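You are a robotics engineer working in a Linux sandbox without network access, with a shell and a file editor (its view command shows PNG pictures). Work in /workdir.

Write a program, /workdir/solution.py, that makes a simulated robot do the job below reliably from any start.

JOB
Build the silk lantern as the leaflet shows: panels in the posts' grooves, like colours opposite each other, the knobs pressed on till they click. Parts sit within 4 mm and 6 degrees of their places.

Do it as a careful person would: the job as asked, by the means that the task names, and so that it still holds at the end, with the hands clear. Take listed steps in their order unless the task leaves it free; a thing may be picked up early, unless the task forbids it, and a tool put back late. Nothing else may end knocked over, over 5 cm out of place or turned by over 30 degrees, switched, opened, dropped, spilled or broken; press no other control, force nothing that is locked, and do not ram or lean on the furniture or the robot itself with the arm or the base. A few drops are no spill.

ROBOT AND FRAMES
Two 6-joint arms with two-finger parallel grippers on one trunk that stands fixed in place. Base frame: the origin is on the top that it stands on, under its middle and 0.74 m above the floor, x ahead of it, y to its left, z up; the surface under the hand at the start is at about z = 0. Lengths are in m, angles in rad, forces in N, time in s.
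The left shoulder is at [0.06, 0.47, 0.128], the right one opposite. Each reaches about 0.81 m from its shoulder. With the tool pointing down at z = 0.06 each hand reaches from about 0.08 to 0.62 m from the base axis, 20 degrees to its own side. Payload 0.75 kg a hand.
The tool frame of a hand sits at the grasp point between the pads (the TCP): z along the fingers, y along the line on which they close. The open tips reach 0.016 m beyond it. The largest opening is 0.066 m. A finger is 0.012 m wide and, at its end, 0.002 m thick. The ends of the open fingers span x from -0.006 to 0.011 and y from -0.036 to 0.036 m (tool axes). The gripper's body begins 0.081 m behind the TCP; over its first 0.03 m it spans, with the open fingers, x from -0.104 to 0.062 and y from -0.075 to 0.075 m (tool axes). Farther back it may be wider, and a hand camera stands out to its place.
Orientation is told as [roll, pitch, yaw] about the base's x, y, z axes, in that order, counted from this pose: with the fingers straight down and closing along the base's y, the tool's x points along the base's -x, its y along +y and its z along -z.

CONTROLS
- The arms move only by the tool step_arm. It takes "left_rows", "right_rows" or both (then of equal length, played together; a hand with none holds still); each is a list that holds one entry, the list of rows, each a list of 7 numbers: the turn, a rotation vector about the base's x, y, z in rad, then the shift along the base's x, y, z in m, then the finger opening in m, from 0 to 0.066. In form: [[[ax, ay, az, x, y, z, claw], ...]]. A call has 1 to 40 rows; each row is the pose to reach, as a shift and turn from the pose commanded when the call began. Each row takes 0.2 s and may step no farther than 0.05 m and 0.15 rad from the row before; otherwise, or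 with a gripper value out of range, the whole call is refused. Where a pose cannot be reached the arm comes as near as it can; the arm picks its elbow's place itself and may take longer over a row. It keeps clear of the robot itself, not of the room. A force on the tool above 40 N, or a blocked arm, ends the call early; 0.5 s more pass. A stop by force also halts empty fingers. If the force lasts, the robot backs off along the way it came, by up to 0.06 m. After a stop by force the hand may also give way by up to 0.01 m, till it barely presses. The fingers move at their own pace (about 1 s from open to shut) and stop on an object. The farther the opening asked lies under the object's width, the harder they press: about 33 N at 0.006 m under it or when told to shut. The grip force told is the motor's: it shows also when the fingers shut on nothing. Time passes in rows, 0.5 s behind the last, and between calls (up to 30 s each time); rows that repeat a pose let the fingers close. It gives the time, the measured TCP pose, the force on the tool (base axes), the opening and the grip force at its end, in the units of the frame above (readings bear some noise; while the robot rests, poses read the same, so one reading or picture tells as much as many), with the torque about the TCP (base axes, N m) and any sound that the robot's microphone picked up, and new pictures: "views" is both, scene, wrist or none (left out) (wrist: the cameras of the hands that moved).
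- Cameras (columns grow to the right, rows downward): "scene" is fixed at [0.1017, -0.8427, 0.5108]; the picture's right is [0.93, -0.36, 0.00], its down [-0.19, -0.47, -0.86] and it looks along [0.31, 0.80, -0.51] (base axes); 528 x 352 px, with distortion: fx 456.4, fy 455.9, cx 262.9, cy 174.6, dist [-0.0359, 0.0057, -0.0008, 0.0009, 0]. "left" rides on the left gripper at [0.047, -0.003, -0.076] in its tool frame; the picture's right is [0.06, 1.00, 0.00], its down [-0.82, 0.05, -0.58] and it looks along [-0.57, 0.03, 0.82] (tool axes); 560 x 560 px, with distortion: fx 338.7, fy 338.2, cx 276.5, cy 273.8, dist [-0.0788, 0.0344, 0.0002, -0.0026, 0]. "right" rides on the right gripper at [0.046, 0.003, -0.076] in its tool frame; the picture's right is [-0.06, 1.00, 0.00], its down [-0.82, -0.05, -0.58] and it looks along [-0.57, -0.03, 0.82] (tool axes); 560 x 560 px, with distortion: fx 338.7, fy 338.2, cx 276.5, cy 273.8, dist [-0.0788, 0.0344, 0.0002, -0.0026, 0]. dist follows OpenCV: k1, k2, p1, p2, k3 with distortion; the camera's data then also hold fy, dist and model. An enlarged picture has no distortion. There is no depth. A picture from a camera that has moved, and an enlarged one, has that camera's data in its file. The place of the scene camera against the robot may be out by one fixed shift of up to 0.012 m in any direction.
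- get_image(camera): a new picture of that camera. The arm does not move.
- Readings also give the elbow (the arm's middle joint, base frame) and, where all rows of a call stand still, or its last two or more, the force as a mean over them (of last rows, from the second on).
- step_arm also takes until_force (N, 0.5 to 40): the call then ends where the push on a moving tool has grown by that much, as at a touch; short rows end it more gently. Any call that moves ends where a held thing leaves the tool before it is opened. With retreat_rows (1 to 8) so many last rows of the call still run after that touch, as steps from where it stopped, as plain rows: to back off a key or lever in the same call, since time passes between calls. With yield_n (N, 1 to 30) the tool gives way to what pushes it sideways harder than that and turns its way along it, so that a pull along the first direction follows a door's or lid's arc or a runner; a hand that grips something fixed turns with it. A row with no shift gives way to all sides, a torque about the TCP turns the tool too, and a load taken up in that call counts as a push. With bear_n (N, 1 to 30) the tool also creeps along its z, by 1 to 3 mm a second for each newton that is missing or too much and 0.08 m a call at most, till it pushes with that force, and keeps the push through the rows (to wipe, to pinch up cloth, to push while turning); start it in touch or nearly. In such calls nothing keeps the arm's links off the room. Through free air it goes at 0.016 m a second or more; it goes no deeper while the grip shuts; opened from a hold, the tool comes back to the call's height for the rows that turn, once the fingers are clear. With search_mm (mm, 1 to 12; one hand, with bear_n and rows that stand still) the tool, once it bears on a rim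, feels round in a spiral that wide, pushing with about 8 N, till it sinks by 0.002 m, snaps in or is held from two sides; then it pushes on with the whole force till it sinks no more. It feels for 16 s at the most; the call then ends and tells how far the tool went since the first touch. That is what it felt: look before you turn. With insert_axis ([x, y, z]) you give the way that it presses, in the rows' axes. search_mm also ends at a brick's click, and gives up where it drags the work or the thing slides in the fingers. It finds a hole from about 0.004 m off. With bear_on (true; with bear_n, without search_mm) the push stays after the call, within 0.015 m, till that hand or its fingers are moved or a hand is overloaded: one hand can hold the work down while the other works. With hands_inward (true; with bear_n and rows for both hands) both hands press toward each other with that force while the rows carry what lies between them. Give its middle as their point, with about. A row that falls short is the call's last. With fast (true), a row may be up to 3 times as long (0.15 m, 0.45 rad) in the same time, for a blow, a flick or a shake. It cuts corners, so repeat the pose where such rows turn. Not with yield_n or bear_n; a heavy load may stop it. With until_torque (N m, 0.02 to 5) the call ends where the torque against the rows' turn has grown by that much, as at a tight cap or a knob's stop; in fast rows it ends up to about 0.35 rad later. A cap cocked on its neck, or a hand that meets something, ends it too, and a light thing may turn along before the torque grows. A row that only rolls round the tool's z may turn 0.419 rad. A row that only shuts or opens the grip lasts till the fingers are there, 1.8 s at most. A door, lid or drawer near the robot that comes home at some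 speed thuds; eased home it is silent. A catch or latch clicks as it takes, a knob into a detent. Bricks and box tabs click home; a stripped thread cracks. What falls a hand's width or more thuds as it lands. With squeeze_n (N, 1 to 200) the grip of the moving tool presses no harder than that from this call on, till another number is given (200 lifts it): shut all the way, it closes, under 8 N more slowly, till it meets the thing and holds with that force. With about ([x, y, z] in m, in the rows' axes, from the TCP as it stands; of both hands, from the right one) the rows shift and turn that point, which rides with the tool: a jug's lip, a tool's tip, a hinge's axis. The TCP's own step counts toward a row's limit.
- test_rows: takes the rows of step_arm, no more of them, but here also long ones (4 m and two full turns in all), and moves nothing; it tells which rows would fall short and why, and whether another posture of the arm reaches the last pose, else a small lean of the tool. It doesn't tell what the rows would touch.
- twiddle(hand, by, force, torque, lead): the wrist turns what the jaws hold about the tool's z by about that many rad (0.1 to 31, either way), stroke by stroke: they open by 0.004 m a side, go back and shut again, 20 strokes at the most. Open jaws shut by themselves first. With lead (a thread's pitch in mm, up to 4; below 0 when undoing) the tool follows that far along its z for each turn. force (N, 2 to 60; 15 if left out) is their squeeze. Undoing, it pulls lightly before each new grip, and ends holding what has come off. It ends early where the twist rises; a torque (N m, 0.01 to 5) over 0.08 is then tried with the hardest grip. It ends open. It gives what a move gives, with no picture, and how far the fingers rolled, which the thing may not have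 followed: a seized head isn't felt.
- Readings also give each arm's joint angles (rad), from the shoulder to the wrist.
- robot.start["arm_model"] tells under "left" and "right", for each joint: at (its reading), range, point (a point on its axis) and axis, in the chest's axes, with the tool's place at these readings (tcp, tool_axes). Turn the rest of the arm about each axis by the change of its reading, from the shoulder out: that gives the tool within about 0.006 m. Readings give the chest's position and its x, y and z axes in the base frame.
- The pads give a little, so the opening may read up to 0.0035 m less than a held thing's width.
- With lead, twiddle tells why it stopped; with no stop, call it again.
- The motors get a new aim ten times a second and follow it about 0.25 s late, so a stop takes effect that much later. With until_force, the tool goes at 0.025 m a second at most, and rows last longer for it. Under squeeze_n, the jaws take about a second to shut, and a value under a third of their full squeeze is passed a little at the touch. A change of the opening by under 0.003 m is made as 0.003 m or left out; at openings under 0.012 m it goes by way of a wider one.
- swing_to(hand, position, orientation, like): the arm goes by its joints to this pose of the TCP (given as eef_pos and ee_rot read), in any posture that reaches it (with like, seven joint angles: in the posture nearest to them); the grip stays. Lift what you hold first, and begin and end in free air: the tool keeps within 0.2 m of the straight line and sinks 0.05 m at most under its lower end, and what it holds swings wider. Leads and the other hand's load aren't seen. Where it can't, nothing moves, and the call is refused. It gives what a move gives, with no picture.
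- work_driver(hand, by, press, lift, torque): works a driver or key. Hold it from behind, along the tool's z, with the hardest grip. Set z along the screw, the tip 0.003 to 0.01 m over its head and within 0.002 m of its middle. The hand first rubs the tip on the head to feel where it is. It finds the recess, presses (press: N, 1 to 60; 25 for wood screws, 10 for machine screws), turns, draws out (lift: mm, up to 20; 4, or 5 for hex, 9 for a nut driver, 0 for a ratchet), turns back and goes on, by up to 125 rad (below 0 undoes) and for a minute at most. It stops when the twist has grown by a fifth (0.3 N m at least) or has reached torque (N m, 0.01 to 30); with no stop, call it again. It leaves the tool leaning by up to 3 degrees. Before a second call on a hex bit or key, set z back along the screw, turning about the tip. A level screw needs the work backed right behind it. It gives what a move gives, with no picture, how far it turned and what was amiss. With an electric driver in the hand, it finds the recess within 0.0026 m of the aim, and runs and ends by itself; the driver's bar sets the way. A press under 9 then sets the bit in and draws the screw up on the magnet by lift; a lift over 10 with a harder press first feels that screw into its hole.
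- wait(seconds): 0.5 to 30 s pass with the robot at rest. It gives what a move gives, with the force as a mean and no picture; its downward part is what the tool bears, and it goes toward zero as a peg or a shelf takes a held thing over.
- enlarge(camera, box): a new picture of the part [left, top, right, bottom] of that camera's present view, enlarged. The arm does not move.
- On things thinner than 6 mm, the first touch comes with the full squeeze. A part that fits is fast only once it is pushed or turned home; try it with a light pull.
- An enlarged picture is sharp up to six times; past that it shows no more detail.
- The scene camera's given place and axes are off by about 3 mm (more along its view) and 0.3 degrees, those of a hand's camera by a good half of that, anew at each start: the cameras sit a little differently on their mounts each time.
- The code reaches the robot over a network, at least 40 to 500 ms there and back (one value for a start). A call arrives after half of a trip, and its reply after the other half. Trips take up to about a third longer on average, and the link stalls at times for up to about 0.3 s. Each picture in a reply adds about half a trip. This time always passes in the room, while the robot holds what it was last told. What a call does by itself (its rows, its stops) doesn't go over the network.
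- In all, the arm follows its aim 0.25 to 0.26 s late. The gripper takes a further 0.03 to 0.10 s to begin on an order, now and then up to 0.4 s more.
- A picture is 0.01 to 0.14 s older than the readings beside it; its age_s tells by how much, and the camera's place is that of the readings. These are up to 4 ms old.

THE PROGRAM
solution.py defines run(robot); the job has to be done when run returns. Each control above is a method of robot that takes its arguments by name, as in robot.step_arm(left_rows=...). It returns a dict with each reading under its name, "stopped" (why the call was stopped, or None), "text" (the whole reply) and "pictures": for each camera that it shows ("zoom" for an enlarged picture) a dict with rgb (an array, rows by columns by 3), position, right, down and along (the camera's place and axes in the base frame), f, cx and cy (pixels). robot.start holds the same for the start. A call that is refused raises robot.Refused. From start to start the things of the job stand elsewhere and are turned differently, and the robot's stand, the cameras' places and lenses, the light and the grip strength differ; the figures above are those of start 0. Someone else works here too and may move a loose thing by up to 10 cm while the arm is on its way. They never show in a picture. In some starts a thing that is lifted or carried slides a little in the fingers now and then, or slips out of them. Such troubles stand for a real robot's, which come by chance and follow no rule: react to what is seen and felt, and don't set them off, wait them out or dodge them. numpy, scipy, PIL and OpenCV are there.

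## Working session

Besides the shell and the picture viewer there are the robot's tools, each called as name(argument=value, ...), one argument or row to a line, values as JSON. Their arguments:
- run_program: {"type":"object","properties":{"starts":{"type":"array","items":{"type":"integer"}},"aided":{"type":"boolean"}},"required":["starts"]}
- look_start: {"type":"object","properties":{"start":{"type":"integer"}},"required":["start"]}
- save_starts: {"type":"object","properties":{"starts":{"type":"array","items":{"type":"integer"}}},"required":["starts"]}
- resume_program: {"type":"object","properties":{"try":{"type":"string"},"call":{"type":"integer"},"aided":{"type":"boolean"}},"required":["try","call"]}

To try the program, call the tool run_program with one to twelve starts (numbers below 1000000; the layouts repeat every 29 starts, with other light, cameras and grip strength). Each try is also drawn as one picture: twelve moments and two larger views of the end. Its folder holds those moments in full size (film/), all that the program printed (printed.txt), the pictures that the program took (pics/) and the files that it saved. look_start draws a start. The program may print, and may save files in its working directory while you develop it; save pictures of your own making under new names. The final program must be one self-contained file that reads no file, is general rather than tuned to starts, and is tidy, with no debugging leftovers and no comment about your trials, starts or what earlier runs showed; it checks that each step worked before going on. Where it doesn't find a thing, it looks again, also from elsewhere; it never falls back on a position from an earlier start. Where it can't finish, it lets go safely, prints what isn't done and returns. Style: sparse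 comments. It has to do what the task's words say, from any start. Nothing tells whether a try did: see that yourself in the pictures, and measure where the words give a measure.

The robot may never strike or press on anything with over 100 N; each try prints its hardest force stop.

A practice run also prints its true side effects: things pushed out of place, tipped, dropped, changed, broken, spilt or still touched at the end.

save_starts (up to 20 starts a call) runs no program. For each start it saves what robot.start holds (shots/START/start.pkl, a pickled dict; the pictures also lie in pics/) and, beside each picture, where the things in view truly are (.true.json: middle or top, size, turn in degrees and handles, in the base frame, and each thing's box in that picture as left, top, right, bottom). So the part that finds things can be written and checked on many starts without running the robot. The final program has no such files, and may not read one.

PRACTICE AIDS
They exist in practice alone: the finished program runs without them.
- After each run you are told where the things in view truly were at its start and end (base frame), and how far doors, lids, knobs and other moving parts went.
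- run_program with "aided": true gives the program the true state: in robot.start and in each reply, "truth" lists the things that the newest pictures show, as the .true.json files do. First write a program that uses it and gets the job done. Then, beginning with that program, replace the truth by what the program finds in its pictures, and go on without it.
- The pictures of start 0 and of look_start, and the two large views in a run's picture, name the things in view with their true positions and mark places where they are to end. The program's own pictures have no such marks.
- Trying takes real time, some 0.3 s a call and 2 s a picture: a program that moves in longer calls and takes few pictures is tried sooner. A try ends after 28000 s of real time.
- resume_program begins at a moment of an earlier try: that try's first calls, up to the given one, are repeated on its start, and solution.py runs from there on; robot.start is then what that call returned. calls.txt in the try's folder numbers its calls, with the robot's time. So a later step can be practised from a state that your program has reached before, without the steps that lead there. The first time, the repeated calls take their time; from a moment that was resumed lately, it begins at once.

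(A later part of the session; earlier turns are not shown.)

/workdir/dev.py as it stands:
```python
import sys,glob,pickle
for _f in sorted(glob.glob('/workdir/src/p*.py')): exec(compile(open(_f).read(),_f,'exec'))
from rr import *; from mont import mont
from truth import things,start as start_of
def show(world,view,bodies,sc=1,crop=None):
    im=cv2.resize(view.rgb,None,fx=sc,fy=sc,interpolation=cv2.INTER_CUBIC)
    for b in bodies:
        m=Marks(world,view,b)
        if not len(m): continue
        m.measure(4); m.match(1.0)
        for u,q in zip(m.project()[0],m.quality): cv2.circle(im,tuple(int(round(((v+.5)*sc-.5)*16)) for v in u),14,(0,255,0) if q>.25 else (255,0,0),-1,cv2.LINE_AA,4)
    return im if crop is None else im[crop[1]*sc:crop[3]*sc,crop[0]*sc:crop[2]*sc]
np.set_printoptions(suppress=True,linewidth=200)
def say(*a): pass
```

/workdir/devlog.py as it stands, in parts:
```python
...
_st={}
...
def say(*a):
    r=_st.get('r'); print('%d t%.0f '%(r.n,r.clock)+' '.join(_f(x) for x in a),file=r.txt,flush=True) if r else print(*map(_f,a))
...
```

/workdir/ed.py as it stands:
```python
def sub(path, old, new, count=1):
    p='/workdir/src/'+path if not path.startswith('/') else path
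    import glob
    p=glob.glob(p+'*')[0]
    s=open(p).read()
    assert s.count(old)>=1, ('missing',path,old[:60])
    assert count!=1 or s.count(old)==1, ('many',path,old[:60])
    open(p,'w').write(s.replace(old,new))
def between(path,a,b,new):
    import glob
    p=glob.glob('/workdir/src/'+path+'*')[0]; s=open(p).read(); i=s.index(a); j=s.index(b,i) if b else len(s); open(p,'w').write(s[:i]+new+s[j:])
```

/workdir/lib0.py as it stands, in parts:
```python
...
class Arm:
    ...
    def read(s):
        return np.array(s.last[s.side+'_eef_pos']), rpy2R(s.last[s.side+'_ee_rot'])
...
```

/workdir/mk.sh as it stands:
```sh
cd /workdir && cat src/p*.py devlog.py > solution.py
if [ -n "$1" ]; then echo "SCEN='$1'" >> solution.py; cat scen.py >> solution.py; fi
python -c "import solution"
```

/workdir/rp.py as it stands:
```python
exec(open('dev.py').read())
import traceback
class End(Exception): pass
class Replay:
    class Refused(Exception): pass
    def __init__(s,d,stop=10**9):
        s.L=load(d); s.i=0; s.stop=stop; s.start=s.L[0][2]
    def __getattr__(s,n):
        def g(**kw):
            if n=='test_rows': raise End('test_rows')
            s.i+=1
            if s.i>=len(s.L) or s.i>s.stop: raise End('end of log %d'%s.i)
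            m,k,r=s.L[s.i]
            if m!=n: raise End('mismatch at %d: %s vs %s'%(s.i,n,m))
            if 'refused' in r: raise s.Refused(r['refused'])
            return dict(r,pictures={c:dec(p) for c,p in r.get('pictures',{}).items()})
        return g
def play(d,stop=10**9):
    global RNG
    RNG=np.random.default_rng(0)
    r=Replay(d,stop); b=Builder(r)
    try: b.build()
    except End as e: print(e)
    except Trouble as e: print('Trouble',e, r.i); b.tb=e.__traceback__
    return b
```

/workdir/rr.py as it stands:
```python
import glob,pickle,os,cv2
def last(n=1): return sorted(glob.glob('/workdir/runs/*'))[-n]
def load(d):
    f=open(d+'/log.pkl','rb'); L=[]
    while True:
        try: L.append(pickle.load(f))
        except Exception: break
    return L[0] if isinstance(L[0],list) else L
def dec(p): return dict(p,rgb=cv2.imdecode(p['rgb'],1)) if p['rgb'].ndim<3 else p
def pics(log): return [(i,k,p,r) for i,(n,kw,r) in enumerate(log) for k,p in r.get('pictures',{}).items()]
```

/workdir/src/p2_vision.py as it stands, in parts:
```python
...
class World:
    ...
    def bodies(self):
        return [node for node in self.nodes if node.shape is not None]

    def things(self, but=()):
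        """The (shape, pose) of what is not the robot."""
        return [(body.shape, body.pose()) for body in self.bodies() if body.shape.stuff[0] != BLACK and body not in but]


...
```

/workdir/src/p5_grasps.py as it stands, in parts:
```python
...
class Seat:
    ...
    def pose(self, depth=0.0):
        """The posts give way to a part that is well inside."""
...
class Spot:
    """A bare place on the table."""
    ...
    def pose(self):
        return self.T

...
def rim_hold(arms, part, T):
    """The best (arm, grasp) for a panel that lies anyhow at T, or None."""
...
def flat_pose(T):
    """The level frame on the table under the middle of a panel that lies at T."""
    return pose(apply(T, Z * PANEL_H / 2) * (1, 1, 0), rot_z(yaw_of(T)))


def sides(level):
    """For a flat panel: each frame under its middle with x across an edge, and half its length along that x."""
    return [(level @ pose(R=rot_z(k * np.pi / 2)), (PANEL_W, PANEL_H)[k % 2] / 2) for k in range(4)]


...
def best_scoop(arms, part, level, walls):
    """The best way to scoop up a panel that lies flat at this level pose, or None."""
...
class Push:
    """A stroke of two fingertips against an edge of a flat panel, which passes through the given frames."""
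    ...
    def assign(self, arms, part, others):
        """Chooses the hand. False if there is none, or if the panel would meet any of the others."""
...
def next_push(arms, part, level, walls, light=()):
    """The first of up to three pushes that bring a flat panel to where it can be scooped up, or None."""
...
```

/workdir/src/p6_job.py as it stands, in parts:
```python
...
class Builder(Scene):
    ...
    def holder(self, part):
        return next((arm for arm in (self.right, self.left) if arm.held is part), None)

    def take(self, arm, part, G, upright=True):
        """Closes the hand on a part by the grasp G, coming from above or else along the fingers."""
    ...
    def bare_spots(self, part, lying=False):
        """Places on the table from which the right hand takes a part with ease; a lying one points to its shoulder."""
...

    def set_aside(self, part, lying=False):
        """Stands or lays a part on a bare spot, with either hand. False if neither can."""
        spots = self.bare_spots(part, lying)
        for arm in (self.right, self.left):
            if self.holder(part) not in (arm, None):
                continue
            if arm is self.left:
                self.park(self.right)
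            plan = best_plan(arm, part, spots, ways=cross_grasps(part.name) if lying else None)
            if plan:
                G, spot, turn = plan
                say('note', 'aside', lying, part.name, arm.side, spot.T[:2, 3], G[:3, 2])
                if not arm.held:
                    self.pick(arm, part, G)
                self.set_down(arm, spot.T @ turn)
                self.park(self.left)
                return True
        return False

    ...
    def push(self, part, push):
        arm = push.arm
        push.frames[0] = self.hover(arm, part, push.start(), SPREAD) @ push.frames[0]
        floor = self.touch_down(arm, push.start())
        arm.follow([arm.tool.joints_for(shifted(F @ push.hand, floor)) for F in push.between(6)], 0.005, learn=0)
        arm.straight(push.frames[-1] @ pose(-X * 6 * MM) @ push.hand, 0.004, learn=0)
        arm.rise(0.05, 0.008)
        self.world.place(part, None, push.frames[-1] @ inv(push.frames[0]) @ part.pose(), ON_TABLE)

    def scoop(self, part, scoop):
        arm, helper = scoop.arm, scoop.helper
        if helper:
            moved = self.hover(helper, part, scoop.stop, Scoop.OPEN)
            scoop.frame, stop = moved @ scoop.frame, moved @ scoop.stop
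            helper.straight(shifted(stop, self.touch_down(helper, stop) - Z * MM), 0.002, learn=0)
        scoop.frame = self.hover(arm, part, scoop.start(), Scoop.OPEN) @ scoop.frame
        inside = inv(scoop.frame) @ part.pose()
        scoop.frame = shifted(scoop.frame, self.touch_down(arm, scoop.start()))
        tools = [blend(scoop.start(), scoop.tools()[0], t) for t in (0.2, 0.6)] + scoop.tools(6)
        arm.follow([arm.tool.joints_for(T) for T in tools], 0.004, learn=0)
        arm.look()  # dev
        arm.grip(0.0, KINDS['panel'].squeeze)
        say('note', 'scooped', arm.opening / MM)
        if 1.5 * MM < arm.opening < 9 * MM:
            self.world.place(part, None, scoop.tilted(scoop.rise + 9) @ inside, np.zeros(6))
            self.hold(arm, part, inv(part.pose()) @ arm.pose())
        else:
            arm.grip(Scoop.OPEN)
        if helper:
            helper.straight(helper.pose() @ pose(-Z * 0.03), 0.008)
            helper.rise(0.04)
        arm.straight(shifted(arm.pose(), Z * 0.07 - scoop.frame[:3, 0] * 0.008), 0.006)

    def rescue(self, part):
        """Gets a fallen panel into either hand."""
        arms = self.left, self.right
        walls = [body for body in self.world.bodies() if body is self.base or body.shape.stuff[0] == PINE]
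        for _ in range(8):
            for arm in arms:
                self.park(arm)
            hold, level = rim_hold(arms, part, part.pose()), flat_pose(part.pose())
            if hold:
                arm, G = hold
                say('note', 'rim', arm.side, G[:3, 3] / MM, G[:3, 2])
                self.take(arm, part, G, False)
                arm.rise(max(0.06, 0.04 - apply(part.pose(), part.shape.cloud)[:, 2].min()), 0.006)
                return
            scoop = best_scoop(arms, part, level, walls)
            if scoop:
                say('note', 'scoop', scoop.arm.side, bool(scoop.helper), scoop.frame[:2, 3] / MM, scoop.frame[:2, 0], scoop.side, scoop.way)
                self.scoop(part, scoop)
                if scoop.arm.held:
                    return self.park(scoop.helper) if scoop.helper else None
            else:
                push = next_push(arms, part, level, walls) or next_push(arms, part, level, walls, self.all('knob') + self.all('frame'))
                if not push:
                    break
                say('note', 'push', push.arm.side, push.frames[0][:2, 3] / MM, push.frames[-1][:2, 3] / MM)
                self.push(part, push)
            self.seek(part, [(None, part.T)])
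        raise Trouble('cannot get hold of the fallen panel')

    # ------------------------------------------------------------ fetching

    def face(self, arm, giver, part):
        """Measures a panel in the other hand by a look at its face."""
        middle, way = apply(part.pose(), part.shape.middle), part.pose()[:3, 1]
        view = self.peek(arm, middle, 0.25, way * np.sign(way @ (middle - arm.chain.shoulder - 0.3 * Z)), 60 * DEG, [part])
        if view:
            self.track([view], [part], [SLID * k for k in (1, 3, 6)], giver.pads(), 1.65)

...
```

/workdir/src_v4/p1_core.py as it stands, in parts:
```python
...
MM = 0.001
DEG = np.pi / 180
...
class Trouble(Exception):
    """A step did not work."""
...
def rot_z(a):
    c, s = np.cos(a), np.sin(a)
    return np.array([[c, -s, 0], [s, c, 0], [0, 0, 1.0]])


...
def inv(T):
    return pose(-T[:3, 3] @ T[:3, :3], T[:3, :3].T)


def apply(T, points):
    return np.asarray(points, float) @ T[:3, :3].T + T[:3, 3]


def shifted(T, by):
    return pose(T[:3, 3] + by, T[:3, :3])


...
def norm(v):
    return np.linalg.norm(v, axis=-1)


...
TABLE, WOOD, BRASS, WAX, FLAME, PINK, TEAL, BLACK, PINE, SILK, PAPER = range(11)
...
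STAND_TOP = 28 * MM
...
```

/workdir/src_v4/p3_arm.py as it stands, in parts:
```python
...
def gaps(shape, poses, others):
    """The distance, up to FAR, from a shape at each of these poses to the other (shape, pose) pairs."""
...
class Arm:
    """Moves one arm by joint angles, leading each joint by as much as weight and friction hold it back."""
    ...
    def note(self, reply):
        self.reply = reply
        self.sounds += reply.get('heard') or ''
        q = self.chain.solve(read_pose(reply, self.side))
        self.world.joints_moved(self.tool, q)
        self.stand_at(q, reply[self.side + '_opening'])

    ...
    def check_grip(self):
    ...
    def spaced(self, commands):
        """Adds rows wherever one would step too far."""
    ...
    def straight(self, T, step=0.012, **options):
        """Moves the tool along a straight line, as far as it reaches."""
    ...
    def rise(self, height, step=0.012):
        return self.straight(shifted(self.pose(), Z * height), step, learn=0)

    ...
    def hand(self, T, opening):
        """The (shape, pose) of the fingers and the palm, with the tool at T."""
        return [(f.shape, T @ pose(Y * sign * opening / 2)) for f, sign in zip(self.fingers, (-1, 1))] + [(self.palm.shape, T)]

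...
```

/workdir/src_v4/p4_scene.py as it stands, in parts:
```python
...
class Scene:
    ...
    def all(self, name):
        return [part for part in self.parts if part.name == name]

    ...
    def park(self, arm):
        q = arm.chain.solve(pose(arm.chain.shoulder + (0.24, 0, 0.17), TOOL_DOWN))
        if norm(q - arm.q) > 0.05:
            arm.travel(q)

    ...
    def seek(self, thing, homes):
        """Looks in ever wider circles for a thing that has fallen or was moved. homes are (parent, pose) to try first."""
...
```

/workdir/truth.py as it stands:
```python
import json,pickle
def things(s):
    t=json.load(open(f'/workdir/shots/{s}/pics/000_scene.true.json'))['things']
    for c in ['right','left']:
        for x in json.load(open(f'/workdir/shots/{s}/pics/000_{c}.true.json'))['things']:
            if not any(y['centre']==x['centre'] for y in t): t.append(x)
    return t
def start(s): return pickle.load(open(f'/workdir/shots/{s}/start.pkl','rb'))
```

```bash
cd /workdir && cat ed.py && cat sl.sh && cat sm.py && python - <<'EOF'
exec(open('ed.py').read())
sub('p6','''    def set_aside(self, part, lying=False):
        """Stands or lays a part on a bare spot, with either hand. False if neither can."""
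        spots = self.bare_spots(part, lying)
''','''    def set_aside(self, part, lying=False, spots=None):
        """Stands or lays a part on a bare spot, with either hand. False if neither can."""
        spots = self.bare_spots(part, lying) if spots is None else spots
''')
between('p6','    def rescue(self, part):','    # ------------------------------------------------------------ fetching','''    def clear_round(self, panel):
        """Moves the frame from beside a fallen panel to the empty holder or a far spot. Gives whether it did."""
        frame, = self.all('frame')
        middle = flat_pose(panel.pose())[:3, 3]
        if frame.parent or norm(frame.pose()[:3, 3] - middle) > 0.25:
            return False
        spots = [Spot(holder.pose() @ pose(Z * STAND_TOP, rot_z(yaw * DEG)), 4) for holder in self.world.bodies()
                 if holder.name == 'holder' and frame.pose()[2, 3] < 0.01 for yaw in (0, 22, 45, 67)]
        others = self.world.things(but=[frame])
        spots = [spot for spot in spots if gaps(frame.shape, shifted(spot.T, Z * 0.012)[None], others)[0] > 8 * MM]
        spots += [spot for spot in self.bare_spots(frame) if norm(spot.T[:3, 3] - middle) > 0.25]
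        return self.set_aside(frame, spots=spots)

    def rescue(self, part):
        """Gets a fallen panel into either hand."""
        arms = self.left, self.right
        walls = [body for body in self.world.bodies() if body is self.base or body.shape.stuff[0] == PINE]
        for _ in range(9):
            for arm in arms:
                self.park(arm)
            hold, level = rim_hold(arms, part, part.pose()), flat_pose(part.pose())
            if hold:
                arm, G = hold
                say('note', 'rim', arm.side, G[:3, 3] / MM, G[:3, 2])
                self.take(arm, part, G, False)
                arm.rise(max(0.06, 0.04 - apply(part.pose(), part.shape.cloud)[:, 2].min()), 0.006)
                return
            flat = apply(part.pose(), part.shape.cloud)[:, 2].max() < 0.011
            scoop = flat and best_scoop(arms, part, level, walls)
            if scoop:
                say('note', 'scoop', scoop.arm.side, bool(scoop.helper), scoop.frame[:2, 3] / MM, scoop.frame[:2, 0], scoop.side, scoop.way)
                self.scoop(part, scoop)
                if scoop.arm.held:
                    return self.park(scoop.helper) if scoop.helper else None
            else:
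                push = next_push(arms, part, level, walls) if flat else shove(arms, part)
                if not push and self.clear_round(part):
                    push = None
                else:
                    push = push or next_push(arms, part, level, walls, self.all('knob') + self.all('frame')) or shove(arms, part, True)
                    if not push:
                        break
                    say('note', 'push', push.arm.side, push.frames[0][:3, 3] / MM, push.frames[-1][:2, 3] / MM)
                    self.push(part, push)
            self.seek(part, [(None, part.T)])
        raise Trouble('cannot get hold of the fallen panel')

''')
EOF
```

```text
def sub(path, old, new, count=1):
    p='/workdir/src/'+path if not path.startswith('/') else path
    import glob
    p=glob.glob(p+'*')[0]
    s=open(p).read()
    assert s.count(old)>=1, ('missing',path,old[:60])
    assert count!=1 or s.count(old)==1, ('many',path,old[:60])
    open(p,'w').write(s.replace(old,new))
def between(path,a,b,new):
    import glob
    p=glob.glob('/workdir/src/'+path+'*')[0]; s=open(p).read(); i=s.index(a); j=s.index(b,i) if b else len(s); open(p,'w').write(s[:i]+new+s[j:])
# usage: sl.sh dir from to [exclude] : say lines between two calls
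awk -v a=$2 -v b=$3 '$1>=a && $1<=b' runs/$1/say.txt | grep -v -E "${4:-track base|zoom}" | cut -d' ' -f1,3- | sed 's/\.\([0-9]\)[0-9]/.\1/g; s/-0\.0/0/g; s/0\.0/0/g; s/  */ /g; s/[][]//g' | cut -c1-120
# compact summary of runs: sm.py prefix...
import sys,glob,re
for pre in sys.argv[1:]:
  for d in sorted(glob.glob('runs/%s*'%pre)):
    try: L=open(d+'/say.txt').read().split('\n')
    except Exception: print(d,'no log'); continue
    out=[]; 
    for l in L:
        w=l.split()
        if len(w)<3: continue
        if w[2]=='plan': out.append(w[3][:2])
        elif w[2]=='pass': out[-1]+='H'
        elif w[2]=='settled': out[-1]+='.'
        elif w[2]=='!!' and 'snap' not in l: out.append('<%s %s>'%(w[0],' '.join(x for x in w[4:] if x!='None')[:32]))
        elif w[2]=='REFUSED': out.append('<%s refused>'%w[0])
        elif w[2]=='note': out.append('<%s %s>'%(w[0],' '.join(w[3:])[:50]))
        elif w[2]=='cpu': out.append('%s/%s'%(w[0],w[1]))
    print(d[5:],' '.join(out))
```

```bash
cd /workdir && python - <<'EOF'
exec(open('ed.py').read())
between('p6',"            flat = apply(part.pose(), part.shape.cloud)[:, 2].max() < 0.011","        raise Trouble('cannot get hold of the fallen panel')",'''            flat = apply(part.pose(), part.shape.cloud)[:, 2].max() < 0.011
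            scoop = flat and best_scoop(arms, part, level, walls)
            push = flat and not scoop and next_push(arms, part, level, walls)
            if not (scoop or push or self.clear_round(part)):
                push = next_push(arms, part, level, walls, self.all('knob') + self.all('frame')) if flat else shove(arms, part)
                if not push:
                    break
            if push:
                self.push(part, push)
            elif scoop and self.scoop(part, scoop):
                return
            self.seek(part, [(None, part.T)])
''')
sub('p6','''        arm = push.arm
        push.frames[0]''','''        arm = push.arm
        say('note', 'push', push.arm.side, push.frames[0][:2, 3] / MM, push.frames[-1][:2, 3] / MM)
        push.frames[0]''')
sub('p6','''        arm, helper = scoop.arm, scoop.helper
''','''        """Gives whether the hand got hold of the panel."""
        arm, helper = scoop.arm, scoop.helper
        say('note', 'scoop', scoop.arm.side, bool(scoop.helper), scoop.frame[:2, 3] / MM, scoop.frame[:2, 0], scoop.side, scoop.way, scoop.rise)
''')
sub('p6','''        arm.straight(shifted(arm.pose(), Z * 0.07 - scoop.frame[:3, 0] * 0.008), 0.006)
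''','''        arm.straight(shifted(arm.pose(), Z * 0.07 - scoop.frame[:3, 0] * 0.008), 0.006)
        if helper:
            self.park(helper)
        return arm.held is part
''')
s=open('src/p5_grasps.py').read()
s+='''

def shove(arms, part):
    """A push that takes a leaning panel off its support, or None."""
    others, cloud = part.world.things(but=[part]), apply(part.pose(), part.shape.cloud)
    for far, (frame, half) in itertools.product((0.03, 0.06, 0.1, 0.14), sides(flat_pose(part.pose()))):
        room = gaps(part.shape, np.array([shifted(part.pose(), frame[:3, 0] * far * t) for t in (0.3, 0.6, 1)]), others)
        start = frame @ pose(X * (half + apply(inv(frame), cloud)[:, 0].min()))
        push = Push([start, start @ pose(X * far)], half)
        if room.min() > -3 * MM and room[-1] > 8 * MM and push.assign(arms, part, []):
            return push
    return None
'''
open('src/p5_grasps.py','w').write(s)
EOF
cp scen.py scen_old.py; cat > scen.py <<'EOF'


# ---- dev scenario: lets go of parts in mid travel
_P={'D':{'panel':1.0},'E':{'candle':1,'post':.5,'frame':1,'knob':.5},'G':{'candle':.5,'post':.25,'panel':.5,'frame':.5,'knob':.25}}[SCEN]; _due={}; _go={}
_send,_travel=Arm.send,Arm.travel
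def travel(self,goal):
    p=self.held
    if 'R' not in _st: _st['R']=np.random.default_rng(int(abs(self.robot.start['right_eef_pos'][0])*1e4))
    R=_st['R']
    if p is not None and not any(a.held is p for a in (_st['b'].left,_st['b'].right) if a is not self):
        if p not in _due: _due[p]=(R.integers(1,3) if self.side=='left' else 1)*(R.random()<_P.get(p.name,0))
        _due[p]-=1
        if _due[p]==0: _go[self]=1
    return _travel(self,goal)
def send(self,commands,**o):
    if _go.pop(self,0):
        p=self.held; commands=self.spaced(commands); k=_st['R'].integers(1,len(commands)+1)
        _send(self,commands[:k],**o); say('note','DROP',p.name,self.side,apply(p.pose(),p.shape.middle)*1000)
        for c in (min(.066,self.opening+.008),0.): self.note(self.robot.step_arm(**{self.side+'_rows':[[[0,0,0,0,0,0,c]]*3]}))
        self.check_grip(); return _send(self,commands[k:],**o) if k<len(commands) else True
    return _send(self,commands,**o)
Arm.send,Arm.travel=send,travel
_build=Builder.build
def build(self):
    _st['b']=self; _build(self)
Builder.build=build
EOF
./mk.sh D; df -h /workdir | tail -1; du -sh runs; ls runs | tail -3
```

```text
/dev/vda        252G   11G   71G  13% /
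7.1G	runs
041_start65
042_start65
043_start65
```

run_program(
  starts=[100,101,102,103,104,105],
)

```text
start 100: the program ran to its end; ended at 735 s after 345 calls; force stops 0; side effects: none; picture: runs/044_start100/film.png
truly, at the start (base frame, m): lantern base middle [0.324, -0.206, 0.015], turned 31.0 degrees; battery candle middle [0.494, -0.165, 0.033], turned 66.0 degrees; grooved post middle [0.449, -0.402, 0.088], turned -96.0 degrees; grooved post middle [0.442, -0.461, 0.088], turned -6.0 degrees; grooved post middle [0.502, -0.468, 0.088], turned -96.0 degrees; grooved post middle [0.508, -0.408, 0.088], turned 174.0 degrees; pink silk panel middle [0.475, 0.119, 0.065], turned 1.0 degrees; teal silk panel middle [0.476, 0.078, 0.065], turned 1.0 degrees; pink silk panel middle [0.478, -0.019, 0.065], turned 1.0 degrees; teal silk panel middle [0.477, 0.032, 0.065], turned 1.0 degrees; lantern frame middle [0.224, 0.054, 0.006], turned -53.0 degrees; brass knob middle [0.38, -0.498, 0.013], turned -152.0 degrees; brass knob middle [0.233, -0.358, 0.013], turned 70.0 degrees; brass knob middle [0.162, -0.317, 0.013], turned -47.0 degrees; poppy stem middle [0.5, 0.357, 0.075], turned -90.0 degrees; stepped block middle [0.365, 0.55, 0.027], turned -90.0 degrees
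truly, at the end (base frame, m): lantern base middle [0.324, -0.206, 0.015], turned 31.0 degrees; battery candle middle [0.324, -0.205, 0.041], turned 81.0 degrees; grooved post middle [0.25, -0.187, 0.088], turned -59.0 degrees; grooved post middle [0.306, -0.28, 0.088], turned 31.0 degrees; grooved post middle [0.342, -0.132, 0.088], turned -149.0 degrees; grooved post middle [0.398, -0.224, 0.088], turned 122.0 degrees; teal silk panel middle [0.298, 0.022, 0.014], turned 102.0 degrees; pink silk panel middle [0.514, -0.057, 0.022], turned 1.0 degrees; teal silk panel middle [0.163, -0.2, 0.048], turned -28.0 degrees; lantern frame middle [0.224, 0.054, 0.006], turned -54.0 degrees; brass knob middle [0.38, -0.498, 0.013], turned -152.0 degrees; brass knob middle [0.479, -0.526, 0.013], turned 91.0 degrees; brass knob middle [0.233, -0.358, 0.013], turned 70.0 degrees; brass knob middle [0.162, -0.317, 0.013], turned -47.0 degrees; leaf collar middle [0.26, 0.435, 0.011], turned -60.0 degrees; stepped block middle [0.365, 0.55, 0.027], turned -90.0 degrees
Setback: the panel slipped out of the hand
Setback: cannot get hold of the fallen panel
Setback: cannot get hold of the fallen panel
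Setback: the panel slipped out of the hand
Setback: cannot get hold of the fallen panel
Setback: cannot get hold of the fallen panel
Setback: the panel slipped out of the hand
Setback: cannot get hold of the fallen panel
Stopped: gave up after too many setbacks. Not in place: panel, panel, panel, panel, frame, knob, knob, knob, knob.

start 101: the program ran to its end; ended at 1365 s after 609 calls; force stops 0; side effects: none; picture: runs/044_start101/film.png
truly, at the start (base frame, m): lantern base middle [0.315, -0.22, 0.015], turned -80.0 degrees; battery candle middle [0.22, -0.362, 0.033], turned -32.0 degrees; grooved post middle [0.457, -0.375, 0.088], turned -102.0 degrees; grooved post middle [0.445, -0.434, 0.088], turned -12.0 degrees; grooved post middle [0.503, -0.446, 0.088], turned -102.0 degrees; grooved post middle [0.516, -0.388, 0.088], turned 168.0 degrees; pink silk panel middle [0.471, 0.113, 0.065], turned -2.0 degrees; teal silk panel middle [0.47, 0.071, 0.065], turned -2.0 degrees; pink silk panel middle [0.467, -0.025, 0.065], turned -2.0 degrees; teal silk panel middle [0.469, 0.025, 0.065], turned -2.0 degrees; lantern frame middle [0.169, 0.012, 0.006], turned 81.0 degrees; brass knob middle [0.455, -0.256, 0.013], turned -125.0 degrees; brass knob middle [0.376, -0.476, 0.013], turned -71.0 degrees; brass knob middle [0.195, -0.442, 0.013], turned -24.0 degrees; brass knob middle [0.254, -0.467, 0.013], turned 81.0 degrees; poppy stem middle [0.5, 0.357, 0.075], turned -90.0 degrees
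truly, at the end (base frame, m): lantern base middle [0.315, -0.22, 0.015], turned -80.0 degrees; battery candle middle [0.315, -0.219, 0.041], turned -25.0 degrees; grooved post middle [0.253, -0.177, 0.088], turned -80.0 degrees; grooved post middle [0.272, -0.283, 0.088], turned 10.0 degrees; grooved post middle [0.359, -0.157, 0.088], turned -170.0 degrees; grooved post middle [0.378, -0.263, 0.088], turned 101.0 degrees; pink silk panel middle [0.148, -0.206, 0.007], turned 110.0 degrees; teal silk panel middle [0.262, -0.231, 0.087], turned 101.0 degrees; pink silk panel middle [0.325, -0.273, 0.087], turned 11.0 degrees; teal silk panel middle [0.157, -0.263, 0.002], turned 153.0 degrees; lantern frame middle [0.479, -0.41, 0.034], turned 10.0 degrees; brass knob middle [0.455, -0.256, 0.013], turned -125.0 degrees; brass knob middle [0.376, -0.476, 0.013], turned -71.0 degrees; brass knob middle [0.195, -0.442, 0.013], turned -24.0 degrees; brass knob middle [0.254, -0.467, 0.013], turned 81.0 degrees; leaf collar middle [0.26, 0.435, 0.011], turned -60.0 degrees
Setback: the panel slipped out of the hand
Setback: the panel slipped out of the hand
Setback: cannot get hold of the fallen panel
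Setback: cannot get hold of the fallen panel
Setback: the panel slipped out of the hand
Setback: cannot get hold of the fallen panel
Setback: cannot get hold of the fallen panel
Setback: cannot get hold of the fallen panel
Setback: the panel slipped out of the hand
Setback: cannot get hold of the fallen panel
Setback: cannot get hold of the fallen panel
Setback: cannot get hold of the fallen panel
Setback: cannot get hold of the fallen panel
Stopped: gave up after too many setbacks. Not in place: panel, panel, frame, knob, knob, knob, knob.

start 102: the program ran to its end; ended at 609 s after 289 calls; force stops 0; side effects: lantern panel2 on the floor; picture: runs/044_start102/film.png
truly, at the start (base frame, m): lantern base middle [0.25, -0.173, 0.015], turned 96.0 degrees; battery candle middle [0.413, -0.301, 0.033], turned -59.0 degrees; grooved post middle [0.308, -0.391, 0.088], turned -70.0 degrees; grooved post middle [0.328, -0.448, 0.088], turned 20.0 degrees; grooved post middle [0.385, -0.427, 0.088], turned -70.0 degrees; grooved post middle [0.364, -0.371, 0.088], turned -160.0 degrees; pink silk panel middle [0.471, 0.091, 0.065], turned 2.0 degrees; teal silk panel middle [0.472, 0.05, 0.065], turned 2.0 degrees; pink silk panel middle [0.476, -0.047, 0.065], turned 2.0 degrees; teal silk panel middle [0.474, 0.004, 0.065], turned 2.0 degrees; lantern frame middle [0.246, 0.038, 0.006], turned 162.0 degrees; brass knob middle [0.41, -0.234, 0.013], turned -146.0 degrees; brass knob middle [0.234, -0.423, 0.013], turned -147.0 degrees; brass knob middle [0.131, -0.228, 0.013], turned 111.0 degrees; brass knob middle [0.441, -0.122, 0.013], turned 70.0 degrees; poppy stem middle [0.5, 0.357, 0.075], turned -90.0 degrees
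truly, at the end (base frame, m): lantern base middle [0.25, -0.173, 0.015], turned 96.0 degrees; battery candle middle [0.251, -0.173, 0.041], turned -48.0 degrees; grooved post middle [0.203, -0.232, 0.088], turned 6.0 degrees; grooved post middle [0.31, -0.221, 0.088], turned 96.0 degrees; grooved post middle [0.298, -0.114, 0.088], turned -174.0 degrees; grooved post middle [0.191, -0.125, 0.088], turned -84.0 degrees; pink silk panel middle [0.471, 0.091, 0.065], turned 2.0 degrees; teal silk panel middle [0.472, 0.05, 0.065], turned 2.0 degrees; pink silk panel middle [0.198, -0.686, -0.738], turned 44.0 degrees; teal silk panel middle [0.474, 0.004, 0.065], turned 2.0 degrees; lantern frame middle [0.246, 0.038, 0.006], turned 162.0 degrees; brass knob middle [0.41, -0.234, 0.013], turned -146.0 degrees; brass knob middle [0.234, -0.423, 0.013], turned -147.0 degrees; brass knob middle [0.131, -0.228, 0.013], turned 111.0 degrees; brass knob middle [0.441, -0.122, 0.013], turned 70.0 degrees; leaf collar middle [0.26, 0.435, 0.011], turned -60.0 degrees
Setback: the panel slipped out of the hand
Stopped: cannot find the panel. Not in place: panel, panel, panel, panel, frame, knob, knob, knob, knob.

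start 103: the program ran to its end; ended at 862 s after 391 calls; force stops 0; side effects: none; picture: runs/044_start103/film.png
truly, at the start (base frame, m): lantern base middle [0.184, -0.209, 0.015], turned -78.0 degrees; battery candle middle [0.4, -0.289, 0.033], turned 144.0 degrees; grooved post middle [0.405, -0.411, 0.088], turned -85.0 degrees; grooved post middle [0.41, -0.471, 0.088], turned 5.0 degrees; grooved post middle [0.47, -0.466, 0.088], turned -85.0 degrees; grooved post middle [0.465, -0.406, 0.088], turned -175.0 degrees; pink silk panel middle [0.431, 0.14, 0.065], turned -13.0 degrees; teal silk panel middle [0.422, 0.099, 0.065], turned -13.0 degrees; pink silk panel middle [0.4, 0.005, 0.065], turned -13.0 degrees; teal silk panel middle [0.411, 0.055, 0.065], turned -13.0 degrees; lantern frame middle [0.25, 0.066, 0.006], turned -179.0 degrees; brass knob middle [0.522, -0.421, 0.013], turned -12.0 degrees; brass knob middle [0.508, -0.273, 0.013], turned -153.0 degrees; brass knob middle [0.344, -0.114, 0.013], turned 158.0 degrees; brass knob middle [0.307, -0.47, 0.013], turned 106.0 degrees; panel holder middle [0.416, 0.075, 0.014], turned -103.0 degrees
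truly, at the end (base frame, m): lantern base middle [0.184, -0.209, 0.015], turned -78.0 degrees; battery candle middle [0.184, -0.209, 0.041], turned 171.0 degrees; grooved post middle [0.142, -0.274, 0.088], turned 12.0 degrees; grooved post middle [0.248, -0.25, 0.088], turned 102.0 degrees; grooved post middle [0.225, -0.145, 0.088], turned -168.0 degrees; grooved post middle [0.119, -0.168, 0.088], turned -78.0 degrees; pink silk panel middle [0.432, 0.141, 0.065], turned -14.0 degrees; teal silk panel middle [0.095, -0.184, 0.047], turned -169.0 degrees; pink silk panel middle [0.25, -0.048, 0.002], turned -122.0 degrees; teal silk panel middle [0.114, -0.256, 0.047], turned -169.0 degrees; lantern frame middle [0.438, -0.439, 0.034], turned 95.0 degrees; brass knob middle [0.522, -0.421, 0.013], turned -12.0 degrees; brass knob middle [0.508, -0.273, 0.013], turned -153.0 degrees; brass knob middle [0.344, -0.114, 0.013], turned 158.0 degrees; brass knob middle [0.307, -0.47, 0.013], turned 106.0 degrees; leaf collar middle [0.26, 0.435, 0.011], turned -60.0 degrees
Setback: the panel was missed
Setback: the panel slipped out of the hand
Setback: cannot get hold of the fallen panel
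Setback: the panel slipped out of the hand
Setback: cannot get hold of the fallen panel
Setback: cannot get hold of the fallen panel
Setback: the panel slipped out of the hand
Setback: cannot get hold of the fallen panel
Stopped: gave up after too many setbacks. Not in place: panel, panel, panel, panel, frame, knob, knob, knob, knob.

start 104: the program ran to its end; ended at 6121 s after 2191 calls; force stops 70, the hardest at 60 N; side effects: none; picture: runs/044_start104/film.png
truly, at the start (base frame, m): lantern base middle [0.404, -0.162, 0.015], turned -9.0 degrees; battery candle middle [0.225, -0.303, 0.033], turned -38.0 degrees; grooved post middle [0.424, -0.443, 0.088], turned -78.0 degrees; grooved post middle [0.437, -0.501, 0.088], turned 12.0 degrees; grooved post middle [0.496, -0.489, 0.088], turned -78.0 degrees; grooved post middle [0.483, -0.43, 0.088], turned -168.0 degrees; pink silk panel middle [0.481, 0.11, 0.065], turned -18.0 degrees; teal silk panel middle [0.468, 0.071, 0.065], turned -18.0 degrees; pink silk panel middle [0.438, -0.021, 0.065], turned -18.0 degrees; teal silk panel middle [0.454, 0.027, 0.065], turned -18.0 degrees; lantern frame middle [0.188, 0.045, 0.006], turned 108.0 degrees; brass knob middle [0.242, -0.19, 0.013], turned 64.0 degrees; brass knob middle [0.333, -0.384, 0.013], turned -33.0 degrees; brass knob middle [0.271, -0.411, 0.013], turned -150.0 degrees; brass knob middle [0.285, -0.206, 0.013], turned 175.0 degrees; poppy stem middle [0.5, 0.357, 0.075], turned -90.0 degrees
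truly, at the end (base frame, m): lantern base middle [0.393, -0.188, 0.015], turned -9.0 degrees; battery candle middle [0.393, -0.187, 0.041], turned -56.0 degrees; grooved post middle [0.331, -0.232, 0.088], turned -9.0 degrees; grooved post middle [0.438, -0.25, 0.088], turned 81.0 degrees; grooved post middle [0.455, -0.143, 0.088], turned 171.0 degrees; grooved post middle [0.348, -0.125, 0.088], turned -99.0 degrees; pink silk panel middle [0.396, -0.191, 0.073], turned -99.0 degrees; teal silk panel middle [0.383, -0.241, 0.087], turned -10.0 degrees; pink silk panel middle [0.339, -0.178, 0.087], turned -99.0 degrees; teal silk panel middle [0.042, -0.196, 0.002], turned 137.0 degrees; lantern frame middle [0.46, -0.465, 0.034], turned 13.0 degrees; brass knob middle [0.244, -0.19, 0.013], turned 61.0 degrees; brass knob middle [0.333, -0.384, 0.013], turned -33.0 degrees; brass knob middle [0.271, -0.411, 0.013], turned -151.0 degrees; brass knob middle [0.285, -0.206, 0.013], turned 175.0 degrees; leaf collar middle [0.26, 0.435, 0.011], turned -60.0 degrees
Setback: the panel slipped out of the hand
Setback: the panel slipped out of the hand
Setback: cannot get hold of the fallen panel
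Setback: cannot get hold of the fallen panel
Setback: the panel is not in its place
Setback: the panel slipped out of the hand
Setback: cannot get hold of the fallen panel
Setback: cannot get hold of the fallen panel
Setback: cannot get hold of the fallen panel
Setback: the panel slipped out of the hand
Stopped: cannot find the panel. Not in place: panel, panel, frame, knob, knob, knob, knob.

start 105: the program ran to its end; ended at 633 s after 271 calls; force stops 0; side effects: lantern panel2 on the floor; picture: runs/044_start105/film.png
truly, at the start (base frame, m): lantern base middle [0.144, -0.18, 0.015], turned 11.0 degrees; battery candle middle [0.35, -0.1, 0.033], turned -28.0 degrees; grooved post middle [0.364, -0.321, 0.088], turned -106.0 degrees; grooved post middle [0.348, -0.379, 0.088], turned -16.0 degrees; grooved post middle [0.405, -0.395, 0.088], turned -106.0 degrees; grooved post middle [0.422, -0.338, 0.088], turned 164.0 degrees; pink silk panel middle [0.466, 0.146, 0.065], turned -6.0 degrees; teal silk panel middle [0.462, 0.105, 0.065], turned -6.0 degrees; pink silk panel middle [0.452, 0.009, 0.065], turned -6.0 degrees; teal silk panel middle [0.457, 0.059, 0.065], turned -6.0 degrees; lantern frame middle [0.274, 0.077, 0.006], turned 56.0 degrees; brass knob middle [0.42, -0.239, 0.013], turned -85.0 degrees; brass knob middle [0.408, -0.058, 0.013], turned 92.0 degrees; brass knob middle [0.409, -0.185, 0.013], turned 9.0 degrees; brass knob middle [0.293, -0.402, 0.013], turned 177.0 degrees; panel holder middle [0.459, 0.08, 0.014], turned -96.0 degrees
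truly, at the end (base frame, m): lantern base middle [0.144, -0.18, 0.015], turned 11.0 degrees; battery candle middle [0.144, -0.179, 0.041], turned 13.0 degrees; grooved post middle [0.101, -0.243, 0.088], turned 11.0 degrees; grooved post middle [0.207, -0.223, 0.088], turned 101.0 degrees; grooved post middle [0.08, -0.137, 0.088], turned -79.0 degrees; grooved post middle [0.187, -0.117, 0.088], turned -169.0 degrees; pink silk panel middle [0.466, 0.147, 0.065], turned -6.0 degrees; teal silk panel middle [0.462, 0.106, 0.065], turned -6.0 degrees; teal silk panel middle [0.457, 0.06, 0.065], turned -6.0 degrees; lantern frame middle [0.274, 0.077, 0.006], turned 56.0 degrees; brass knob middle [0.42, -0.239, 0.013], turned -85.0 degrees; brass knob middle [0.408, -0.058, 0.013], turned 92.0 degrees; brass knob middle [0.409, -0.185, 0.013], turned 9.0 degrees; brass knob middle [0.293, -0.402, 0.013], turned 177.0 degrees; leaf collar middle [0.26, 0.435, 0.011], turned -60.0 degrees; stepped block middle [0.365, 0.55, 0.027], turned -90.0 degrees
Setback: the panel slipped out of the hand
Stopped: cannot find the panel. Not in place: panel, panel, panel, panel, frame, knob, knob, knob, knob.
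```

```bash
cd /workdir; for d in runs/044*; do echo $d; grep -E " note " $d/say.txt | cut -d' ' -f1,4- | sed 's/\.\([0-9]\)[0-9]/.\1/g; s/\([0-9][0-9]\)\.[0-9]/\1/g; s/[][]//g; s/panel //; s/cannot get hold of the fallen panel/CANT/; s/the slipped out of the hand/slip/' | uniq -f1 | head -24 | tr '\n' '|'; echo; done; cat pv.py; cat o2.py
```

```text
runs/044_start100
214 DROP right 349 -131 270|216 slip|224 found 1.2 524 -60 9.0 88|228 found 1.3 528 -60 2.4 90|232 CANT|268 DROP right 222 -96 143|270 slip|279 found 1.3 166 -204 46 89|283 found 1.2 166 -204 46 89|287 CANT|324 DROP right 288 -160 253|326 slip|334 found 1.0 298 8.2 33 83|340 found 1.5 297 19 19 85|345 CANT|
runs/044_start101
209 DROP right 449 -160 216|211 slip|219 found 1.4 473 -106 23 76|223 found 1.4 474 -103 20 75|227 rim right -51 -2.9 79 0.7 0.4 -0.4|338 DROP right 189 -123 189|340 slip|349 found 1.6 158 -262 2.5 90|353 found 1.6 157 -265 2.5 90|358 CANT|380 DROP left 398 9.0 180|382 slip|393 found 1.5 247 97 14 86|398 found 1.5 248 99 13 86|403 rim right 50 4.3 54 -0.7 -0.6 -0.0|499 CANT|543 DROP right 281 -103 206|545 slip|554 found 1.4 150 -206 2.5 90|558 found 1.4 151 -207 11 89|563 CANT|575 aside False frame right 0.4 -0.4 0.0 0.0 -1.0|598 found 1.5 151 -207 12 89|602 found 1.5 151 -207 11 89|
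runs/044_start102
231 DROP right 156 -187 312|233 slip|241 found 0.5 140 -467 51 67|245 found 0.1 39 -464 2.5 90|253 found 0.3 93 -467 57 0.0|267 found 0.2 -5.9 18 80 39|285 found 0.4 -35 -28 53 44|288 found 0.3 -32 -11 73 40|
runs/044_start103
217 the was missed|222 DROP left 191 -48 142|224 slip|232 found 1.7 267 -38 15 85|236 found 1.5 267 -37 13 85|240 aside False frame right 0.4 -0.4 0.0 0.0 -1.0|265 found 1.6 250 -49 2.5 90|270 CANT|303 DROP right 111 -187 248|305 slip|313 found 0.3 2.3 32 57 0.0|322 found 1.3 114 -256 47 89|326 found 1.5 114 -255 46 89|331 CANT|368 DROP right 111 -174 267|370 slip|378 found 0.6 109 -192 57 0.0|382 found 0.5 97 -196 57 0.0|386 found 1.3 95 -184 46 89|391 CANT|
runs/044_start104
35 draw -10 -33 0.0|267 DROP right 283 -105 206|269 slip|278 found 0.8 268 -363 2.5 90|282 found 1.4 263 -354 19 89|286 rim right 48 -2.9 63 -0.7 0.4 -0.4|400 DROP right 242 -23 196|402 slip|412 found 1.4 159 -209 7.4 89|416 found 1.6 158 -211 2.5 90|420 push right 158 -211 204 -146|436 found 1.6 165 -196 2.5 90|440 found 1.6 164 -196 2.5 90|442 aside False frame right 0.4 -0.4 0.0 0.0 -1.0|463 found 1.7 164 -196 5.5 89|467 found 1.7 164 -196 4.4 89|469 push right 164 -196 136 -238|484 found 1.8 136 -238 5.6 89|488 found 1.7 136 -238 5.0 89|489 push right 136 -238 70 -192|505 found 1.7 73 -193 5.6 89|509 found 1.6 73 -193 4.2 89|511 scoop right True 73 -193 0.5 0.8 1 -1 30|525 scooped 0.0|
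runs/044_start105
214 DROP right 69 -188 404|216 slip|225 found 0.1 76 -465 58 49|233 found 0.4 -37 -12 36 89|235 found 0.3 -20 20 61 59|249 found 0.3 -17 33 70 35|266 found 0.5 492 170 57 0.0|270 found 0.2 -21 -20 57 0.0|
# pv.py dir cols size call...: montage of logged pictures (nearest picture at or after each call)
import sys
from rr import *; from mont import mont
L=load('runs/'+sys.argv[1]); ims=[]
import cv2
for c in sys.argv[4:]:
    crop=None
    if ':' in c: c,crop=c.split(':'); crop=list(map(int,crop.split(',')))
    i=int(c)
    while not L[i][2].get('pictures'): i+=1
    im=dec(list(L[i][2]['pictures'].values())[0])['rgb'].copy()
    if crop: im=np.ascontiguousarray(im[crop[1]:crop[3],crop[0]:crop[2]])
    cv2.putText(im,str(i),(5,20),0,0.6,(255,0,0),2); ims.append(im)
mont(ims,'v/a.png',int(sys.argv[2]),int(sys.argv[3]))
exec(open('rp.py').read().replace("exec(open('dev.py').read())","exec(open('dev.py').read()); exec(open(sys.argv[1]+'/solution.py').read().split('import pickle as _pk')[0])"))
d=sys.argv[1]; name=sys.argv[2]; idx=list(map(int,sys.argv[3:])); ims={}; R=[]
_fit=fit
def fit(world,views,bodies):
    r=_fit(world,views,bodies); i=R[0].i; b=[b for b in bodies if b.name==name]
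    if i in idx and views and b:
        v=views[0]; px=v.pixels(apply(inv(v.pose())@b[0].pose(),b[0].shape.cloud)); c=px.mean(0).astype(int); h=int(np.ptp(px,axis=0).max()*.65); c=np.clip(c,h,559-h)
        ims[i]=show(world,v,b,3,(c[0]-h,c[1]-h,c[0]+h,c[1]+h))
    return r
_i=Replay.__init__
def ii(s,*a): _i(s,*a); R.append(s)
Replay.__init__=ii
play(d,max(idx)); print(list(ims)); mont(list(ims.values()),'v/a.png',4,330)
```

```bash
cd /workdir && cat slips.py; ls runs | wc -l; for d in runs/0[0-2]*; do if [ -f $d/printed.txt ] && grep -q -i "slipped" $d/printed.txt && ! grep -q "^SCEN" $d/solution.py; then echo -n "$d: "; grep -i slipped $d/printed.txt | cut -c1-60 | tr '\n' '|'; echo; fi; done; cat runs/044_start102/calls.txt | sed -n 225,236p | cut -c1-200
```

```text
# lists every slip-out in all logs, with the call's rows
import sys,glob,pickle,re,numpy as np
def load(d):
    out=[]
    with open(d+'/log.pkl','rb') as f:
        while True:
            try: x=pickle.load(f)
            except Exception: break
            if isinstance(x,list): out+=x
            else: out.append(x)
    return out
for d in sorted(sum((glob.glob('runs/%s*'%a) for a in sys.argv[1:]),[])):
    try: L=load(d)
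    except Exception: continue
    for i,(n,kw,r) in enumerate(L):
        s=r.get('stopped')
        if s and 'force' not in s[:60]:
            side='left' if 'left_rows' in kw else 'right'
            rows=np.array(kw.get(side+'_rows',[[[0]*7]])[0])
            print(d[5:],i,'t%.0f'%r['clock'],s[:110],len(rows),np.round(rows[-1],3),'open %.1f'%(L[i-1][2].get(side+'_opening',0)*1000),L[i-1][2].get(side+'_grip_force'))
87
runs/011_start13: Not done: the frame slipped out|
runs/025_start6: Not done: the post slipped out|
runs/026_start3: Setback: the panel slipped out of the hand|
runs/029_start62: Setback: the panel slipped out of the hand|
runs/029_start66: Setback: the frame slipped out of the hand|
runs/029_start70: Setback: the panel slipped out of the hand|
225 398.8 s get_image
226 400.7 s step_arm
227 402.9 s step_arm
228 405.2 s step_arm
229 406.7 s step_arm
230 409.4 s step_arm
231 416.6 s step_arm
232 418.0 s step_arm
233 419.5 s step_arm
234 420.7 s wait
235 421.9 s wait
236 424.4 s step_arm
```

```bash
cd /workdir && for d in runs/0[0-2]*; do if ! grep -q "^SCEN" $d/solution.py; then echo $d; fi; done | wc -l; python slips.py 0 2>&1 | cut -c1-220 | head -40
```

```text
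59
006_start0 13 t20 stopped in row 13 (right hand): the held thing left the tool; the commanded pose is now the measured one 13 [ 1.627  0.163  0.618  0.     0.15  -0.04   0.   ] open 0.0 None
011_start13 374 t764 stopped in row 6 (right hand): the held thing left the tool; the commanded pose is now the measured one 6 [ 0.033 -0.011 -0.004  0.001  0.003  0.052  0.   ] open 27.3 30.7
025_start6 175 t361 stopped in row 1 (right hand): the held thing left the tool; the commanded pose is now the measured one 16 [-0.006  0.03   0.562 -0.12   0.347  0.019  0.   ] open 19.6 0.9
026_start3 420 t757 stopped in row 22 (left hand): the held thing left the tool; the commanded pose is now the measured one 22 [-1.153  0.304 -0.571 -0.022 -0.059  0.008  0.   ] open 3.5 24.7
029_start62 415 t805 stopped in row 8 (left hand): the held thing left the tool; the commanded pose is now the measured one 26 [ 0.307  1.246  1.322 -0.08  -0.046 -0.027  0.   ] open 3.4 33.2
029_start66 491 t872 stopped in row 6 (right hand): the held thing left the tool; the commanded pose is now the measured one 6 [ 0.031 -0.009  0.003  0.001  0.005  0.046  0.   ] open 27.2 33.0
029_start70 482 t890 stopped in row 7 (right hand): the held thing left the tool; the commanded pose is now the measured one 11 [ 0.011 -0.023  0.727 -0.035 -0.034  0.12   0.   ] open 3.5 27.9
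032_start65 116 t278 stopped in row 2 (left hand): the held thing left the tool; the commanded pose is now the measured one 2 [0. 0. 0. 0. 0. 0. 0.] open 0.0 None
044_start104 1196 t3167 stopped in row 2 (right hand): the held thing left the tool; the commanded pose is now the measured one 40 [ 0.594 -0.072  0.158 -0.002 -0.014  0.016  0.032] open 35.0 0.0
```

```bash
cd /workdir && cat rp.py dev.py rr.py t2.py; ls states
```

```text
exec(open('dev.py').read())
import traceback
class End(Exception): pass
class Replay:
    class Refused(Exception): pass
    def __init__(s,d,stop=10**9):
        s.L=load(d); s.i=0; s.stop=stop; s.start=s.L[0][2]
    def __getattr__(s,n):
        def g(**kw):
            if n=='test_rows': raise End('test_rows')
            s.i+=1
            if s.i>=len(s.L) or s.i>s.stop: raise End('end of log %d'%s.i)
            m,k,r=s.L[s.i]
            if m!=n: raise End('mismatch at %d: %s vs %s'%(s.i,n,m))
            if 'refused' in r: raise s.Refused(r['refused'])
            return dict(r,pictures={c:dec(p) for c,p in r.get('pictures',{}).items()})
        return g
def play(d,stop=10**9):
    global RNG
    RNG=np.random.default_rng(0)
    r=Replay(d,stop); b=Builder(r)
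    try: b.build()
    except End as e: print(e)
    except Trouble as e: print('Trouble',e, r.i); b.tb=e.__traceback__
    return b
import sys,glob,pickle
for _f in sorted(glob.glob('/workdir/src/p*.py')): exec(compile(open(_f).read(),_f,'exec'))
from rr import *; from mont import mont
from truth import things,start as start_of
def show(world,view,bodies,sc=1,crop=None):
    im=cv2.resize(view.rgb,None,fx=sc,fy=sc,interpolation=cv2.INTER_CUBIC)
    for b in bodies:
        m=Marks(world,view,b)
        if not len(m): continue
        m.measure(4); m.match(1.0)
        for u,q in zip(m.project()[0],m.quality): cv2.circle(im,tuple(int(round(((v+.5)*sc-.5)*16)) for v in u),14,(0,255,0) if q>.25 else (255,0,0),-1,cv2.LINE_AA,4)
    return im if crop is None else im[crop[1]*sc:crop[3]*sc,crop[0]*sc:crop[2]*sc]
np.set_printoptions(suppress=True,linewidth=200)
def say(*a): pass
import glob,pickle,os,cv2
def last(n=1): return sorted(glob.glob('/workdir/runs/*'))[-n]
def load(d):
    f=open(d+'/log.pkl','rb'); L=[]
    while True:
        try: L.append(pickle.load(f))
        except Exception: break
    return L[0] if isinstance(L[0],list) else L
def dec(p): return dict(p,rgb=cv2.imdecode(p['rgb'],1)) if p['rgb'].ndim<3 else p
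def pics(log): return [(i,k,p,r) for i,(n,kw,r) in enumerate(log) for k,p in r.get('pictures',{}).items()]
exec(open('dev.py').read())
import time
def truth_world(w,s):
    B={}
    for k,t in enumerate(things(s)):
        n=t['name'].split()[-1]; sh={'base':base_shape,'candle':candle_shape,'post':post_shape,'frame':frame_shape,'knob':knob_shape,'panel':lambda:panel_shape(PINK if 'pink' in t['name'] else TEAL)}.get(n)
        if sh: B[n+str(k)]=Node(w,n+str(k),None,pose((*t['centre'][:2],t['foot_top_z'][0]),rot_z(t['yaw']*DEG)),spread((.01,.01,.4),(.4,.4,.05)) if n not in('post','panel') else spread((1.5 if n=='panel' else .3,.3,.4),(2 if n=='panel' else .4,2 if n=='panel' else .4,.1)),sh())
    ps=[b for n,b in B.items() if 'post' in n]; Node(w,'holder',None,pose((*np.mean([b.T[:2,3] for b in ps],0),0),ps[0].T[:3,:3]),shape=plain_shape((-50,-50,0),(50,50,28),PINE))
    ps=[b for n,b in B.items() if 'panel' in n]; Node(w,'rack',None,pose((*np.mean([b.T[:2,3] for b in ps],0),0),ps[0].T[:3,:3]),shape=plain_shape((-58,-90,0),(58,90,28),PINE))
    return B
def replay(L,arms):
    for n,kw,r in L[1:]:
        if 'right_eef_pos' in r:
            for a in arms.values(): a.note(r)
        if n=='get_image': yield arms[kw['camera']],View(r['pictures'][kw['camera']],arms[kw['camera']].camera).balance(arms['right'].world)
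033_start65_103.pkl
033_start65_79.pkl
```

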